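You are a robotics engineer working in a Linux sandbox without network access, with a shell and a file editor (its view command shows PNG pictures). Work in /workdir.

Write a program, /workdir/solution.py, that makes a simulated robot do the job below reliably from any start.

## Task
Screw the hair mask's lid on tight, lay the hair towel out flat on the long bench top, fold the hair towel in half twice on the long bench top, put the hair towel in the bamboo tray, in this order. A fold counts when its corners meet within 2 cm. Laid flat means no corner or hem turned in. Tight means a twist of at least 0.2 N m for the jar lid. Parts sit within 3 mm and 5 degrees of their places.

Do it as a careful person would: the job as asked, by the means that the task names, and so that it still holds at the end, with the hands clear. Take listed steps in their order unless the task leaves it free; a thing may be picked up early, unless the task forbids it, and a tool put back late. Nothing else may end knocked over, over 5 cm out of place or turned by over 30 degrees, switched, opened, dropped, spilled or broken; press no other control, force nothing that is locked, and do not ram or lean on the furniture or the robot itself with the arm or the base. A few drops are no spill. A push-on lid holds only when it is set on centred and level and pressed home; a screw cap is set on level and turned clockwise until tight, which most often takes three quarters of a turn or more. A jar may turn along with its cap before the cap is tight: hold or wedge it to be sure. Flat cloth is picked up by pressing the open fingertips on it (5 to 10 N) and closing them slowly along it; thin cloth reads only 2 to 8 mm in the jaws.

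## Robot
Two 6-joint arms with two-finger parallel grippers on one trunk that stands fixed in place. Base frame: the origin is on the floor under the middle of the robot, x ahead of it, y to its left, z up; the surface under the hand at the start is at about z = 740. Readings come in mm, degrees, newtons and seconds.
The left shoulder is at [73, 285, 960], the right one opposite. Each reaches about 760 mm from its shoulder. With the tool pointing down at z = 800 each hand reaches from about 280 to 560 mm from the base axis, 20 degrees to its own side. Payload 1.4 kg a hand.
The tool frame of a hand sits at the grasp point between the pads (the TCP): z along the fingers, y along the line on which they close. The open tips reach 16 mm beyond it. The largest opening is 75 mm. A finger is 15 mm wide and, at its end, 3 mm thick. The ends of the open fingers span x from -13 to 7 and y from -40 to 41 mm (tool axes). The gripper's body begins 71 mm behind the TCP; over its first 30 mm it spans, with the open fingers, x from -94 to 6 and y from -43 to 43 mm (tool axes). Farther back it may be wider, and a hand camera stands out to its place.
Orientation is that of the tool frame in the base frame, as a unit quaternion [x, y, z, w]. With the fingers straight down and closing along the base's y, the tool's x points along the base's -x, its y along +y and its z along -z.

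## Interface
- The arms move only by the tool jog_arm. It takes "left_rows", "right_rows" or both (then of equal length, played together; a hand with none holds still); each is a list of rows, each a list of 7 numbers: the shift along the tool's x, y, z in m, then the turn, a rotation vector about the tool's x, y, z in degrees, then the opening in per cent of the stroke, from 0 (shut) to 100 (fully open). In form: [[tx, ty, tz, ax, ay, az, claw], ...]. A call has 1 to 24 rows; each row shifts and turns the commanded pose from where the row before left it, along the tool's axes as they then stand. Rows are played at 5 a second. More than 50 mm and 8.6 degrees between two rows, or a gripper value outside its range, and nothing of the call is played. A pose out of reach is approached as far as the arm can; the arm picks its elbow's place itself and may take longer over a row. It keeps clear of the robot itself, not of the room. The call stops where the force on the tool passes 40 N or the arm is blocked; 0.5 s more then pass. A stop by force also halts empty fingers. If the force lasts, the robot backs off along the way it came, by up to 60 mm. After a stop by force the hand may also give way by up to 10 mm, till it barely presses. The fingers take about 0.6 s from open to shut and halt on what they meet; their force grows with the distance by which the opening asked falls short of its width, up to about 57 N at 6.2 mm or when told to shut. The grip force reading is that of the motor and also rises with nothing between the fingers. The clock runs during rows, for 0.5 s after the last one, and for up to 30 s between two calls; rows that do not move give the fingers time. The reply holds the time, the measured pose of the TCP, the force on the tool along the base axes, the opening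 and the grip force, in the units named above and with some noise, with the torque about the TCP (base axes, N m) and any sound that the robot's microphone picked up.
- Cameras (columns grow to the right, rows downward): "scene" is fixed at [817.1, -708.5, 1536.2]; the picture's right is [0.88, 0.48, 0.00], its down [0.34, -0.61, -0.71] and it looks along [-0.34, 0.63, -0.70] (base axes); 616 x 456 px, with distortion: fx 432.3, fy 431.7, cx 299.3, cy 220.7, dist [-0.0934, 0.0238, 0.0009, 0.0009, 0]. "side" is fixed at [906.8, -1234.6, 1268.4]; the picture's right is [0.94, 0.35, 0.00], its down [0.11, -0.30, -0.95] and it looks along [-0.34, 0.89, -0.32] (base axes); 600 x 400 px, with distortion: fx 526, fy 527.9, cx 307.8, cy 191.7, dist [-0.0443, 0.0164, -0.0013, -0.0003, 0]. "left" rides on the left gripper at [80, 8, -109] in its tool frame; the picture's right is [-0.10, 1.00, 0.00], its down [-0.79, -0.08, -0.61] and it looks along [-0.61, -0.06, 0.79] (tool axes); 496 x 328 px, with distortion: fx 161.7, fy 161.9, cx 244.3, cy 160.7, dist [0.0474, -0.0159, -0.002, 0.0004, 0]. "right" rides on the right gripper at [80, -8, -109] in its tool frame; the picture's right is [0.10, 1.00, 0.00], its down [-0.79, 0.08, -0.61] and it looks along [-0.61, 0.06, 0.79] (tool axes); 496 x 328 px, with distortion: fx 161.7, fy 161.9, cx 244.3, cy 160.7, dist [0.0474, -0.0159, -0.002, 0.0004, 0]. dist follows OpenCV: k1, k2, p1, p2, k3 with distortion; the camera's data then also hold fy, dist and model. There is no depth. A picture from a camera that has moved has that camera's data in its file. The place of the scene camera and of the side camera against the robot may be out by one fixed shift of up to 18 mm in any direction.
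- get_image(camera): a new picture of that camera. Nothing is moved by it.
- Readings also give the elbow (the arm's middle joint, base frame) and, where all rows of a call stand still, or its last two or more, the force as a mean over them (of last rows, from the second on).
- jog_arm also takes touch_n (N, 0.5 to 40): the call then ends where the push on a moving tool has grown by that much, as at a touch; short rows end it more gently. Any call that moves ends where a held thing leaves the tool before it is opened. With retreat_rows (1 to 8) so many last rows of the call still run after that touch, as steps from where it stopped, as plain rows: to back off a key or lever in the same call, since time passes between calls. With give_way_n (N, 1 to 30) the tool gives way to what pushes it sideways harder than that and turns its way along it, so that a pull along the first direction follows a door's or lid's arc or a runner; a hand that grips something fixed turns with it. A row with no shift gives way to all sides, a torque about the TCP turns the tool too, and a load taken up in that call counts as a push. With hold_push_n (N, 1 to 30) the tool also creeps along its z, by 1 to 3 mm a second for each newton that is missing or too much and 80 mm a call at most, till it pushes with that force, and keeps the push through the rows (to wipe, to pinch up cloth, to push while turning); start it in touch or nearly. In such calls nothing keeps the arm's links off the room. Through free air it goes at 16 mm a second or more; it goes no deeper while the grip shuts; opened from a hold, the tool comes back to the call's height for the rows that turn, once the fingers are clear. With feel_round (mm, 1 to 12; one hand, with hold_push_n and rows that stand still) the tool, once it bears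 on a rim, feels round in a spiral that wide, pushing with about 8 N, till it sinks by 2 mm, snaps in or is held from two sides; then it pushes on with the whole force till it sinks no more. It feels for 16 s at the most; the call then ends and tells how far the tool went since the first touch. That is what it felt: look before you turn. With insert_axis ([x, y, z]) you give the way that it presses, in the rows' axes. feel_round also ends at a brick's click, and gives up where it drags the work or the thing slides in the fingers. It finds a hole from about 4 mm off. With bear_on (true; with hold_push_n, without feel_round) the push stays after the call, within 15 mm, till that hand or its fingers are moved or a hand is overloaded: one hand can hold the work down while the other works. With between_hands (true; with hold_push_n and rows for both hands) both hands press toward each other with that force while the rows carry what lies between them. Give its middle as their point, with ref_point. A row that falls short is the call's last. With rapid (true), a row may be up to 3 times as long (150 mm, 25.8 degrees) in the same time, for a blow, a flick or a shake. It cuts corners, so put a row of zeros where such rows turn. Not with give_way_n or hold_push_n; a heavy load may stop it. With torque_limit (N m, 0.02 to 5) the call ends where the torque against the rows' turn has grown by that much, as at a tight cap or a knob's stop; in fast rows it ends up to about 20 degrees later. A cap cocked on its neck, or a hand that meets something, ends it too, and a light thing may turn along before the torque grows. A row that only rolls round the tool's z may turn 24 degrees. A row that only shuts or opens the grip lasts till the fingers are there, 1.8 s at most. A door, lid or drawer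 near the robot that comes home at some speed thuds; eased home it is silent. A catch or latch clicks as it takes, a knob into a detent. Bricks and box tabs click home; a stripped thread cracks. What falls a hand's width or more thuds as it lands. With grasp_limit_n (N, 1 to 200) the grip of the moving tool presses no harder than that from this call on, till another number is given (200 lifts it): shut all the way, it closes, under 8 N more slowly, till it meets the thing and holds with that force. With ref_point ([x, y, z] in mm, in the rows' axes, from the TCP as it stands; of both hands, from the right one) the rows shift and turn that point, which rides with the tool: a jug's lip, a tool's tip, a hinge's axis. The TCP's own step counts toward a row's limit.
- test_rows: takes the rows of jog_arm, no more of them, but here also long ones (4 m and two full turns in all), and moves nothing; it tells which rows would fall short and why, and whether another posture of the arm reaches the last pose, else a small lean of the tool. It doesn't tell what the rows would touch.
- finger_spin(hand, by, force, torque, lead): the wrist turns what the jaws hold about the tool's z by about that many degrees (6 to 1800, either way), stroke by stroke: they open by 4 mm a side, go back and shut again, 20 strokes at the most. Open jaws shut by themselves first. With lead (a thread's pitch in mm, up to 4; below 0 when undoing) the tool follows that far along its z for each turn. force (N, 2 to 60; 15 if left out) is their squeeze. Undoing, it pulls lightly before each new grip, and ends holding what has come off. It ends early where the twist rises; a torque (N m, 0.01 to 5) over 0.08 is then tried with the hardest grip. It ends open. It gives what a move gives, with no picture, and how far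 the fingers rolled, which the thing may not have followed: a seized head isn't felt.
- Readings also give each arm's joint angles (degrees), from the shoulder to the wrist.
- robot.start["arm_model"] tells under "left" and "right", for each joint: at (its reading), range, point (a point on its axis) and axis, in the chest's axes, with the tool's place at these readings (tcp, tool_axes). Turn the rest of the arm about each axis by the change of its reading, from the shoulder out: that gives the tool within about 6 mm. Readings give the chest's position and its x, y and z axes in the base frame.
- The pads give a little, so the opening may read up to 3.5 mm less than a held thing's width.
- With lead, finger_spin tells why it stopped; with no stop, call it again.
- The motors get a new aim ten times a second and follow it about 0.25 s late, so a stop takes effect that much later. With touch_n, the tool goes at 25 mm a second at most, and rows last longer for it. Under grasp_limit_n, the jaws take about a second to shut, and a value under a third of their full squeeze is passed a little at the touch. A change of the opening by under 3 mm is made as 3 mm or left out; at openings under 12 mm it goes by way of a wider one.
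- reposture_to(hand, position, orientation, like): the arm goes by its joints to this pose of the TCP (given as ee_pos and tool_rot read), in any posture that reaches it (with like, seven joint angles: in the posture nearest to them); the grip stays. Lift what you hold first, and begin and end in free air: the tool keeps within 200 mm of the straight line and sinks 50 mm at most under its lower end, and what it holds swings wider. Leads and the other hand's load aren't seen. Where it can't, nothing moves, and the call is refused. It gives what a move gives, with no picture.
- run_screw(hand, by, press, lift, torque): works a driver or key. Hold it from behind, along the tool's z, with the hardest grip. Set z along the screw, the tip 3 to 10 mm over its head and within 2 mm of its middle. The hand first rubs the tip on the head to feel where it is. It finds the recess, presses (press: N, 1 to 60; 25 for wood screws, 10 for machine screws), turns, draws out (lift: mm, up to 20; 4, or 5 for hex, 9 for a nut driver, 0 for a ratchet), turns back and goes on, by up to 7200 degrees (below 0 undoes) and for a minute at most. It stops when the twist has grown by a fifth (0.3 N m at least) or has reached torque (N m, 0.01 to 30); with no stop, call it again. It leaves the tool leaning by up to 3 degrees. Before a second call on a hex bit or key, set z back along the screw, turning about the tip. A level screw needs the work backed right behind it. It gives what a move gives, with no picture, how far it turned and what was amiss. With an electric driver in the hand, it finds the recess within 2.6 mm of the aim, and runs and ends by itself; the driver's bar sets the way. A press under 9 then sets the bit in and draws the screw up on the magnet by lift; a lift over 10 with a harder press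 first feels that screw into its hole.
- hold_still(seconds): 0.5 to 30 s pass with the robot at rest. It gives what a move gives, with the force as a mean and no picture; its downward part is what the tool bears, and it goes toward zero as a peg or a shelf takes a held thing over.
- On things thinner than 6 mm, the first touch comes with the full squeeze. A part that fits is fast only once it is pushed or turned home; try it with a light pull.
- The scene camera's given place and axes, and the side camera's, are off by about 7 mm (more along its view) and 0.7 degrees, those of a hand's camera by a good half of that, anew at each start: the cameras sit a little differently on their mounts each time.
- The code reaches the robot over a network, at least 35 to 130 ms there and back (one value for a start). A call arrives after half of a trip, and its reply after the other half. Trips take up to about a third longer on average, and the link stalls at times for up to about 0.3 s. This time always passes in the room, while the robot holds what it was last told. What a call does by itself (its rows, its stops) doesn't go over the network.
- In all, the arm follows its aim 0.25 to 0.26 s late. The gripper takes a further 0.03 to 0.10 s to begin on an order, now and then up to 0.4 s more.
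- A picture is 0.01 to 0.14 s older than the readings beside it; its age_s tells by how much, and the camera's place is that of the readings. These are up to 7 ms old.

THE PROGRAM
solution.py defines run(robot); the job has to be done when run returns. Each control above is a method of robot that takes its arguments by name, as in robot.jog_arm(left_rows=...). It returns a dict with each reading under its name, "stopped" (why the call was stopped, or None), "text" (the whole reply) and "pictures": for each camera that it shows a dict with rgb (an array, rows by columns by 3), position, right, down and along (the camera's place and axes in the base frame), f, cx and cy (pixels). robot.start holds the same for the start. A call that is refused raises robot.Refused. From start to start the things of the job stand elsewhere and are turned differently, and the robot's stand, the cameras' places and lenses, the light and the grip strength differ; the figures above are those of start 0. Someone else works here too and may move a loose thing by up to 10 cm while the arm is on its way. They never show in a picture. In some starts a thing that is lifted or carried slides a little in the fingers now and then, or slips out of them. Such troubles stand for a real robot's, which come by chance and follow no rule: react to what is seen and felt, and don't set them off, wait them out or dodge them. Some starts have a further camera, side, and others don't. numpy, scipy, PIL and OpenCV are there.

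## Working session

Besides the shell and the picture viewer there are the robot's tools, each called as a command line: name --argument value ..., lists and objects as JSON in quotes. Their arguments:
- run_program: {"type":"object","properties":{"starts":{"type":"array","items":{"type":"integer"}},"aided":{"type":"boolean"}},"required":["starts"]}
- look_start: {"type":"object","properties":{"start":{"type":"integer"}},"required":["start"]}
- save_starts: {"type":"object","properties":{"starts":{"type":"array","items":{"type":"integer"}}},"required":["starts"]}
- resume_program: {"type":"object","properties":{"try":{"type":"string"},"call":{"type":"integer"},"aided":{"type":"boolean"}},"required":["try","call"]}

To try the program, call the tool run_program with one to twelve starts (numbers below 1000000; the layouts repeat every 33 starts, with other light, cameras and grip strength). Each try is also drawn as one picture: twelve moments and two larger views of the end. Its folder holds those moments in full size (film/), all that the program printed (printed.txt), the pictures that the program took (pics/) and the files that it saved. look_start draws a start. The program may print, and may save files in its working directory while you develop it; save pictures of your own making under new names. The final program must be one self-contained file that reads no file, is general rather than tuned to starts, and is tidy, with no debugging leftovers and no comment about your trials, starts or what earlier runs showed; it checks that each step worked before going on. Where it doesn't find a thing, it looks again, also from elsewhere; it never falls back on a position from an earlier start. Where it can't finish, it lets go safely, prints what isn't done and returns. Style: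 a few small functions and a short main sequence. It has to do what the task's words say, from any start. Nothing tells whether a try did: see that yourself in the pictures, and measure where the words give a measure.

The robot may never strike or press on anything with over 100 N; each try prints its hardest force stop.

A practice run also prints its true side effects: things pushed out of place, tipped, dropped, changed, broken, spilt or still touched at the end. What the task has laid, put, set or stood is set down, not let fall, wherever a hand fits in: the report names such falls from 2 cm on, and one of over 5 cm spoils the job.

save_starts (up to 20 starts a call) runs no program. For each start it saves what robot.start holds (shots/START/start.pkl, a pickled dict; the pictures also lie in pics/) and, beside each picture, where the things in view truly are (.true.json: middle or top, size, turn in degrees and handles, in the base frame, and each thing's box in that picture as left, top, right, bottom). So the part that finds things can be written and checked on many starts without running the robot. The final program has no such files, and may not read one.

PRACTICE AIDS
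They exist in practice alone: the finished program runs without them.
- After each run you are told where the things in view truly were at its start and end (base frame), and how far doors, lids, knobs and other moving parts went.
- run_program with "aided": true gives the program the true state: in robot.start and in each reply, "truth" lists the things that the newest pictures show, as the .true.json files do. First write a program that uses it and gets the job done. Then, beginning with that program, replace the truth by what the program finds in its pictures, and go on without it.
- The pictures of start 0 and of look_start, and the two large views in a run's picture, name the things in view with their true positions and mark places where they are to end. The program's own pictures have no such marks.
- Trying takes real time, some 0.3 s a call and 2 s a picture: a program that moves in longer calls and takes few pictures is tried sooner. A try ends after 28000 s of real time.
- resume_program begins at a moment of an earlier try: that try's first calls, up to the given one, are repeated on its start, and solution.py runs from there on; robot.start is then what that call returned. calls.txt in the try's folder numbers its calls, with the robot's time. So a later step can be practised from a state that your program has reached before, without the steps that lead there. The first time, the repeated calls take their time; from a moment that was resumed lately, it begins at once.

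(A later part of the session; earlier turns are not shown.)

```bash
cd /workdir; ls dev dev/src; cat dev/src/f_fold.py; cat dev/src/g_main.py
```

```text
dev:
__pycache__
_e.py
build.py
cache
cal.py
cam.py
cs
cs_show.py
dry.py
dv.py
ed.py
f_regrip.py
fake.py
fit0.py
fit1.py
job_all.py
job_jar.py
job_towel.py
jp.py
last.py
ld.py
lg.sh
lib0.py
lidfit.py
mkcache.py
mp.py
ms.py
pk.py
pl.py
ps.py
sheet.py
src
src_v45
src_v62
src_v75
src_v79
src_v97
stiff.py
t.py
t_cal2.py
t_dry.py
t_dry2.py
t_extra.py
t_f1.py
t_find.py
t_lay.py
t_lean.py
t_mask.py
t_mid.py
t_ortho.py
t_pose.py
t_reach.py
t_sheets.py
t_site.py
t_strip.py
t_truthfit.py
t_votes.py
tips.py
tmp.py
tw.py
tw_old.py

dev/src:
a_core.py
b_sight.py
c_room.py
d_jar.py
e_towel.py
f_fold.py
g_main.py


# ----------------------------------------------------------------- the folds

STAGGER = 12.0
HEM_FLAP = 52.0
FLAP = 43.0
LEAN = 15
GRIP_DEPTH = 52.0
STRIP_WIDTH = 131.0
PACKET = np.array([156.0, 244.0])


def leaned(arm, point, tool, toward, least=0):
    """The pose with the fingers swung toward this side by the least angle that the arm reaches."""
    for lean in range(least, least + 76, 2):
        swung = rotation(lean * np.cross(toward, UP)) @ tool
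        if arm.reaches(point, swung):
            return point, swung
    raise Trouble('the %s hand cannot reach %s' % (arm.name, point.round()))


def towel_end(room, arm, box, side):
    """The near edge, the far edge and the hem at one end of the box, in its axes, as the hand sees them."""
    folded = box.size[0] < 0.75 * WIDTH
    patch = Patch(room, [room.look(arm.name)], box.point([0, side * box.size[1] / 2]), 220, 8 if folded else 4)
    across, along = ((patch.points - box.centre) @ box.axes * [1, side]).T
    if len(along) < 300:
        raise Trouble('the towel is not where it was laid')
    near, far = np.percentile(across[along > np.percentile(along, 99.5) - 40], [0.3, 99.7])
    lines = np.linspace(far - 50 if folded else near, far, 11)[1:-1]
    hem = np.median([along[abs(across - line) < 3].max(initial=0) for line in lines])
    if folded:
        far = across[abs(along - hem + 15) < 10].max(initial=far - 20)
    return near, far, side * hem


def strip_place(room, box):
    """Where the towel is to lie after its first fold: near, and with room for a hand at either end."""
    def cost(strip):
        total = norm(strip.centre - box.point([-55, 0])) + 2 * abs(strip.yaw - box.yaw) + 6 * room.crowding(strip)
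        for arm in room.body.arms:
            end = strip.point([-WIDTH / 4, arm.sign * LENGTH / 2])
            total += 4 * max(345 - end[0], 0) + 3 * max(norm(flat(end - arm.base)) - 440, 0)
        return total

    return min((Shape(box.point([x, y]), box.yaw + turned, (WIDTH / 2, LENGTH))
                for x in range(-105, 41, 10) for y in range(-60, 61, 10) for turned in range(-15, 16, 5)), key=cost)


def take_corners(room, box):
    """Pinch both ends of the near hem, with the jaws across that hem."""
    def place(arm, near, hem):
        point = box.point([near + 27, hem - 18 * arm.sign])
        yaw = min(box.yaw - 90, box.yaw + 90, key=lambda yaw: abs(wrap(yaw - bearing(point - arm.base))))
        return point, yaw, np.zeros(3)

    body, empty = room.body, room.body.arms
    for _ in range(4):
        body.move({arm: over(arm, place(arm, -WIDTH / 2, arm.sign * LENGTH / 2), 50) for arm in empty}, opening=40)
        ends = {arm: towel_end(room, arm, box, arm.sign) for arm in empty}
        log('  first',*[np.round(e) for e in ends.values()]); LOC(box,'before')
        if any(far - near < WIDTH - 16 for near, far, _ in ends.values()):
            raise Trouble('a hem of the towel is turned in')
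        pinch(body, {arm: place(arm, near, hem) for arm, (near, _, hem) in ends.items()}, 40)
        empty = [arm for arm in body.arms if not has_cloth(arm)]
        if not empty:
            return
        release(body, {arm: np.zeros(3) for arm in body.arms}, 40)
        empty = body.arms
    raise Trouble('the corners of the towel could not be pinched')


def check_strip(room, strip):
    """Look at both ends of the strip. Returns where it lies, if it is no wider than a neat fold."""
    body, corners = room.body, []
    body.move({arm: view(arm, strip.point([0, arm.sign * (LENGTH / 2 - 30)]), 150) for arm in body.arms})
    for arm in body.arms:
        near, far, hem = towel_end(room, arm, strip, arm.sign)
        log('  strip end',arm.name,'%.0f %.0f hem %.0f width %.0f'%(near,far,hem,far-near))
        if not -12 < far - near - STRIP_WIDTH < 11 + room.slack:
            LOC(strip,'the first fold'); PAIRS(strip)
            raise Trouble('the corners do not meet after the first fold')
        corners.append(strip.point([far - WIDTH / 4, hem]))
    LOC(strip,'the first fold'); PAIRS(strip)
    return Shape(np.mean(corners, 0), bearing(corners[0] - corners[1]) - 90, strip.size)


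def check_packet(room, picture, expected, when):
    """The rectangle of the towel folded twice, if its layers lie on one another."""
    box, dent = outline(room, [picture], expected)
    log('CHECK',when,box.size,'dent %.0f'%dent,'at',(box.centre-expected.centre)@expected.axes,'%.1f'%(box.yaw-expected.yaw)); LOC(expected,when); PAIRS(box)
    if dent > 35 or any(box.size > PACKET + room.slack) or any(box.size < PACKET - 40):
        raise Trouble('the corners do not meet ' + when)
    return box


def fold_lengthwise(room, box, side):
    """Draw the towel nearer by its near hem and carry that hem over onto the far one. Returns the strip.

    The second fold makes the upper layer stick out at the end that is carried. So this layer is laid a little
    toward the other end, which is on this side, and both ends come to share the excess.
    """
    body, strip = room.body, strip_place(room, box)
    take_corners(room, box)
    LOC(box,'pinched')
    half = (body.left.tip - body.right.tip) @ box.axes[:, 1] / 2 + 2
    tools = {arm: turn(2, strip.yaw - box.yaw) @ arm.goal()[1] for arm in body.arms}
    marks, middle = {arm: WIDTH / 4 - HEM_FLAP for arm in body.arms}, 0

    def routes(*stops):
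        return {arm: [leaned(arm, at(strip.point([marks[arm] + x, middle + half * arm.sign]), height), tools[arm],
                             strip.axes[:, 0]) for x, height in stops] for arm in body.arms}

    body.move({arm: arm.shifted(25 * UP) for arm in body.arms}, speed=100)
    carry(body, routes((-75, 90), (-65, 145), (-55, 105)))
    for stops in [(-35, 70)], [(-12, 38)], [(0, 22)]:
        ends = {arm: towel_end(room, arm, strip, arm.sign) for arm in body.arms}
        log('  dest',*[np.round(e) for e in ends.values()]); LOC(strip,'up')
        marks = {arm: far - HEM_FLAP for arm, (_, far, _) in ends.items()}
        if stops[0][0]:
            middle = np.mean([hem for _, _, hem in ends.values()]) + side * STAGGER
        carry(body, routes(*stops), 80)
    body.settle(body.arms)
    LOC(strip,'over')
    body.set_grip({arm: 50 for arm in body.arms}, 4)
    body.move(routes((12, 28), (30, 45), (40, 75)), speed=80)
    return check_strip(room, Shape(strip.point([np.mean(list(marks.values())) + HEM_FLAP - WIDTH / 4, middle]),
                                   strip.yaw, strip.size))


def tipped(box, tilt, lean):
    """The tool with its jaws along the box, and its top leaning toward the box's left end."""
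    return rotation(-lean * box.axes[:, 0]) @ leaning(box.yaw, tilt)


def tipped_pose(arm, point, box, least, lean):
    """The tipped hand at this point, with the least tilt or as much more as the reach needs."""
    for tilt in range(least, 61):
        if arm.reaches(point, tipped(box, tilt, lean)):
            return point, tipped(box, tilt, lean)
    raise Trouble('the %s hand cannot reach %s' % (arm.name, point.round()))


def sweep(arm, box, side, pin, least, thickness, most):
    """Poses for jaws that close with one finger on the pin, atop the layers, and the other on the bench beyond."""
    for tilt in range(least, 46):
        poses = []
        for gap, height in (arm.grip, 45), (arm.grip, 24), (arm.grip, 0), (50, 0), (32, 0), (18, 0), (thickness + 4, 0):
            tool = tipped(box, tilt, side * min(np.degrees(np.arcsin((thickness + 1.5) / gap)), most))
            pinning = at(pin, thickness + height + 8 * np.sin(np.radians(tilt)))
            poses.append((pinning + side * gap / 2 * tool[:, 1], tool))
        if all(arm.reaches(*pose) for pose in poses):
            return poses, tilt
    raise Trouble('the %s hand cannot reach the towel' % arm.name)


def straddle(room, arm, box, side, least, depth, thickness, most, out=None):
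    """Grip all the layers at one end of the box: one finger pins them while the other sweeps their hems up.

    The grip is near the corners, or midway across. Returns the hand's tilt and its distance from the far edge.
    """
    body, outward = room.body, side * box.axes[:, 1]
    end = box.point([out - WIDTH / 4 if out else box.size[0] / 2 - GRIP_DEPTH, side * box.size[1] / 2])
    arm.grip = min(depth + 18, 75)
    for _ in range(4):
        tilt = sweep(arm, box, side, end - depth * outward, least, thickness, most)[1]
        body.move({arm: arm.pose(at(end - 10 * outward - 35 * box.axes[:, 0], 75), tilt, yaw=box.yaw)})
        near, far, hem = towel_end(room, arm, box, side)
        last, end = end, box.point([near + out if out else far - GRIP_DEPTH, hem])
        log('  end',arm.name,'%.0f %.0f hem %.0f'%(near,far,hem))
        if norm(end - last) < 25:
            break
    poses, tilt = sweep(arm, box, side, end - depth * outward, least, thickness, most)
    body.move({arm: poses[:2]}, speed=120)
    body.settle([arm], 2.0)
    body.move({arm: poses[2]}, speed=25)
    LOC(box,'touch')
    body.press([arm], 6)
    LOC(box,'down')
    for pose, opening in zip(poses[3:], (50, 32, 18, thickness + 8)):
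        body.move({arm: pose}, push=6, opening=opening, rows=4)
    body.set_grip({arm: 0}, 3, 5)
    LOC(box,'straddled')
    return tilt, far - (arm.tip - box.centre) @ box.axes[:, 0]


def fold_plan(room, strip, side):
    """The hand for the second fold, its tilt, and how far it first drags the strip to get the other end in reach."""
    def place(along, height):
        return at(strip.point([WIDTH / 4 - GRIP_DEPTH, side * along]), height)

    carrier, plans = room.nearest(room.tray.centre), []
    for arm, drag in itertools.product(room.body.arms, range(0, 161, 20)):
        stops = (-185, 5, -LEAN), (-185 - drag, 45, 0), (200 - drag, 22, LEAN)
        tilt = next((tilt for tilt in range(41) if all(
            arm.reaches(place(along, height), tipped(strip, tilt, side * lean)) for along, height, lean in stops)), np.inf)
        plans.append((tilt + least_tilt(carrier, place(190 - drag, 0), strip.yaw) + drag / 20, arm, tilt, drag))
    cost, *plan = min(plans, key=lambda plan: plan[0])
    if cost == np.inf:
        raise Trouble('no hand reaches both ends of the towel')
    return plan


def fold_across(room, strip, side):
    """Carry one end of the strip over onto the end on this side. Returns the packet."""
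    body, along = room.body, side * strip.axes[:, 1]
    arm, tilt, drag = fold_plan(room, strip, side)
    body.move({body.other(arm): parked(body.other(arm))})
    tilt, inside = straddle(room, arm, strip, -side, tilt, 42, 5, LEAN)
    log('  plan',arm.name,'tilt',tilt,'drag',drag,'inside %.0f'%inside)
    strip = Shape(strip.centre - drag * along, strip.yaw, strip.size)

    def route(goal, *stops):
        return {arm: [tipped_pose(arm, at(goal - short * along, height), strip, tilt, side * lean)
                      for short, height, lean in stops]}

    goal = arm.goal()[0] + (2 * (LENGTH / 2 - FLAP) - drag) * along
    carry(body, route(goal, (360 - drag, 25, -LEAN), (364, 45, -10), (316, 95, 0), (190, 150, 0), (140, 135, 10)))
    for stops in [(70, 95, LEAN)], [(18, 45, LEAN), (0, 22, LEAN)]:
        near, far, hem = towel_end(room, arm, strip, side)
        log('  dest %.0f %.0f hem %.0f'%(near,far,hem)); LOC(strip,'up')
        goal = strip.point([far - inside + 3, hem - side * FLAP])
        carry(body, route(goal, *stops), 90)
    body.settle([arm])
    LOC(strip,'over')
    body.set_grip({arm: 50}, 4)
    body.move(route(goal, (-5, 45, LEAN), (-20, 75, LEAN)), speed=80)
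    expected = Shape(strip.point([far - WIDTH / 4, hem - side * LENGTH / 4]), strip.yaw, (WIDTH / 2, LENGTH / 2))
    body.move({arm: view(arm, expected.centre, 200)})
    return check_packet(room, room.look(arm.name), expected, 'after the second fold')


# ---------------------------------------------------------------- the packet

# The hand's way (along the packet from its middle, height) as it lays the hanging packet down and lets go.
LAYING = (-124, 235), (-124, 187), (-69, 160), (1, 95), (41, 36), (56, 20), (69, 20), (83, 20), (83, 110)


def lift_packet(room, arm, packet, side, out=74):
    """Grip all four layers at the open end and lift till the packet hangs.

    Returns the tool's axes as they would be with the open end toward x.
    """
    outward = side * packet.axes[:, 1]
    straddle(room, arm, packet, side, 0, 62, 10, 30, out)
    start, tool = arm.goal()
    carry(room.body, {arm: [leaned(arm, at(start - back * outward, height), tool, unit(flat(start - arm.base)))
                            for back, height in ((2, 30), (16, 120), (36, 235))]})
    LOC(packet,'up')
    return turn(2, -bearing(outward)) @ tool


def laying_way(arm, tool, place, side, toward):
    """The poses that lay the hanging packet on the place, and how far the hand must swing to reach them."""
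    outward, poses = side * place.axes[:, 1], []
    for along, height in LAYING:
        point, held = at(place.centre + along * outward, height), turn(2, bearing(outward)) @ tool
        roll = wrap(yaw_of(held) - bearing(point - arm.base))
        try:
            poses.append(leaned(arm, point, turn(2, np.clip(roll, -105, 105) - roll) @ held, toward))
        except Trouble:
            return None, np.inf
    return poses, max(norm(rotation_vector(pose[1] @ held.T)) for pose in poses[1:-1])


def best_way(choices):
    """Of (cost, place, poses), the poses and the place that cost least."""
    cost, place, poses = min(choices, key=lambda choice: choice[0])
    if cost == np.inf:
        raise Trouble('the place for the towel is out of reach')
    return poses, place


def bench_way(room, arm, tool, packet, side):
    """The way to lay the packet on the bench again, near its old place."""
    choices = []
    for x, y in itertools.product(range(-75, 1, 25), range(-60, 91, 30)):
        place = Shape(packet.point([x, side * y]), packet.yaw, (WIDTH / 2, LENGTH / 2))
        poses, swing = laying_way(arm, tool, place, side, unit(flat(place.point([0, -124 * side]) - arm.base)))
        cramped = room.crowding(place) + max(370 - place.point([0, side * LENGTH / 4])[0], 0)
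        choices.append((swing + norm([x, y]) / 20 + 2 * cramped, place, poses))
    return best_way(choices)


def tray_way(room, arm, tool, side):
    """The way to lay the packet in the tray, with its open end away from the arm."""
    tray, choices = room.tray, []
    axis = bearing(tray.centre - arm.base) + wrap(tray.yaw - bearing(tray.centre - arm.base), 180)
    for turned, shift in itertools.product(range(-12, 13, 4), range(-20, 21, 10)):
        place = Shape(tray.centre + shift * heading(axis), axis + turned - 90 * side, (WIDTH / 2, LENGTH / 2))
        poses, swing = laying_way(arm, tool, place, side, heading(axis + turned))
        cramped = max(240 - norm(flat(place.point([0, -124 * side]) - arm.base)), 0)
        choices.append((abs(turned) + abs(shift) / 3 + cramped + swing / 2, place, poses))
    return best_way(choices)


def lay_packet(room, arm, poses, place):
    """Draw the hanging packet down, let go and take a picture of it."""
    body = room.body
    carry(body, {arm: poses[:-3]}, 100)
    body.settle([arm])
    LOC(place,'over')
    body.move({arm: poses[-3]}, 60, opening=40, rows=8)
    body.move({arm: poses[-2]}, 60, opening=70, rows=3)
    body.move({arm: [poses[-1], view(arm, place.centre, 200)]}, speed=120)
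    return room.look(arm.name)


def square_up(room, packet, side):
    """The outer layer of a fold falls short. Hanging the packet and laying it down again evens its layers."""
    body, arm = room.body, room.nearest(room.tray.centre)
    body.move({body.other(arm): parked(body.other(arm))})
    poses, place = bench_way(room, arm, lift_packet(room, arm, packet, side), packet, side)
    log('  bench way',(place.centre-packet.centre)@packet.axes,[round(tilt_of(t)) for p,t in poses])
    return check_packet(room, lay_packet(room, arm, poses, place), place, 'on the bench')


def put_in_tray(room, packet, side):
    """Lift the packet by its open end and lay it in the tray."""
    body, arm = room.body, room.nearest(room.tray.centre)
    body.move({arm: view(arm, room.tray.centre, 220)})
    room.follow_tray(room.look(arm.name))
    tool = lift_packet(room, arm, packet, side)
    carry(body, {arm: tray_way(room, arm, tool, side)[0][0]})
    room.follow_tray(room.look(arm.name))
    poses, place = tray_way(room, arm, tool, side)
    picture = lay_packet(room, arm, poses, place)
    room.follow_tray(picture)
    if room.tray.outside(check_packet(room, picture, place, 'in the tray').outline(8)[0]).max() > 0:
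        raise Trouble('the towel hangs over the rim of the tray')


# ------------------------------------------------------------------- the job

def tidy_towel(room, again):
    """Lay the towel flat, fold it twice and put it in the tray."""
    room.find_towel()
    room.site, room.slack = find_site(room), 2 * again
    sheet = lay_flat(room, folded=again > 0)
    log('FLAT',G['S'].n)
    side = np.sign((room.tray.centre - sheet.centre) @ sheet.axes[:, 1])
    strip = fold_lengthwise(room, sheet, side)
    log('FOLD1',G['S'].n)
    packet = square_up(room, fold_across(room, strip, side), side)
    log('FOLD2',G['S'].n)
    put_in_tray(room, packet, side)
    log('TRAY',G['S'].n)


def withdraw(room):
    """Set down whatever the hands hold, let go and take the hands away."""
    body = room.body
    for arm in body.arms:
        arm.rest()
    for arm in sorted(body.arms, key=lambda arm: bool(arm.load or has_cloth(arm))):
        if arm.load and holds(arm, arm.load[0]):
            set_down(room, arm, room.free_spot(arm, arm.tip, arm.load[0]))
        elif room.site and has_cloth(arm) and not has_cloth(body.other(arm)):
            spot = room.site.point([-60, 170 * arm.sign])
            body.move({arm: [arm.shifted(60 * UP), arm.pose(at(spot, 250), 10), arm.pose(at(spot, 30), 10)]})
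        elif has_cloth(arm):
            body.move({arm: arm.pose(at(arm.tip, 30), 10) for arm in body.arms}, speed=100)
        arm.load = None
        body.set_grip({arm: 75}, 3)
        body.move({arm: [arm.shifted(70 * UP), parked(arm)]})


def attempt(room, step, tries):
    """Do a step. After any trouble let go, and begin the step anew."""
    for again in range(tries):
        try:
            return step(room, again)
        except (Trouble, room.robot.Refused) as trouble:
            log('TROUBLE',G['S'].n,trouble); TW('   ')
            withdraw(room)
            if again == tries - 1:
                raise


def run(robot):
    room = Room(robot)
    undone = ['the lid is not screwed on tight', 'the towel is not laid flat, folded twice and put in the tray']
    try:
        room.survey()
        attempt(room, close_jar, 8)
        undone.pop(0)
        attempt(room, stow_jar, 4)
        attempt(room, tidy_towel, 6)
        room.body.move({arm: parked(arm) for arm in room.body.arms})
    except (Trouble, robot.Refused) as trouble:
        print('Stopped, as %s: %s.' % (trouble, '; '.join(undone)))
```

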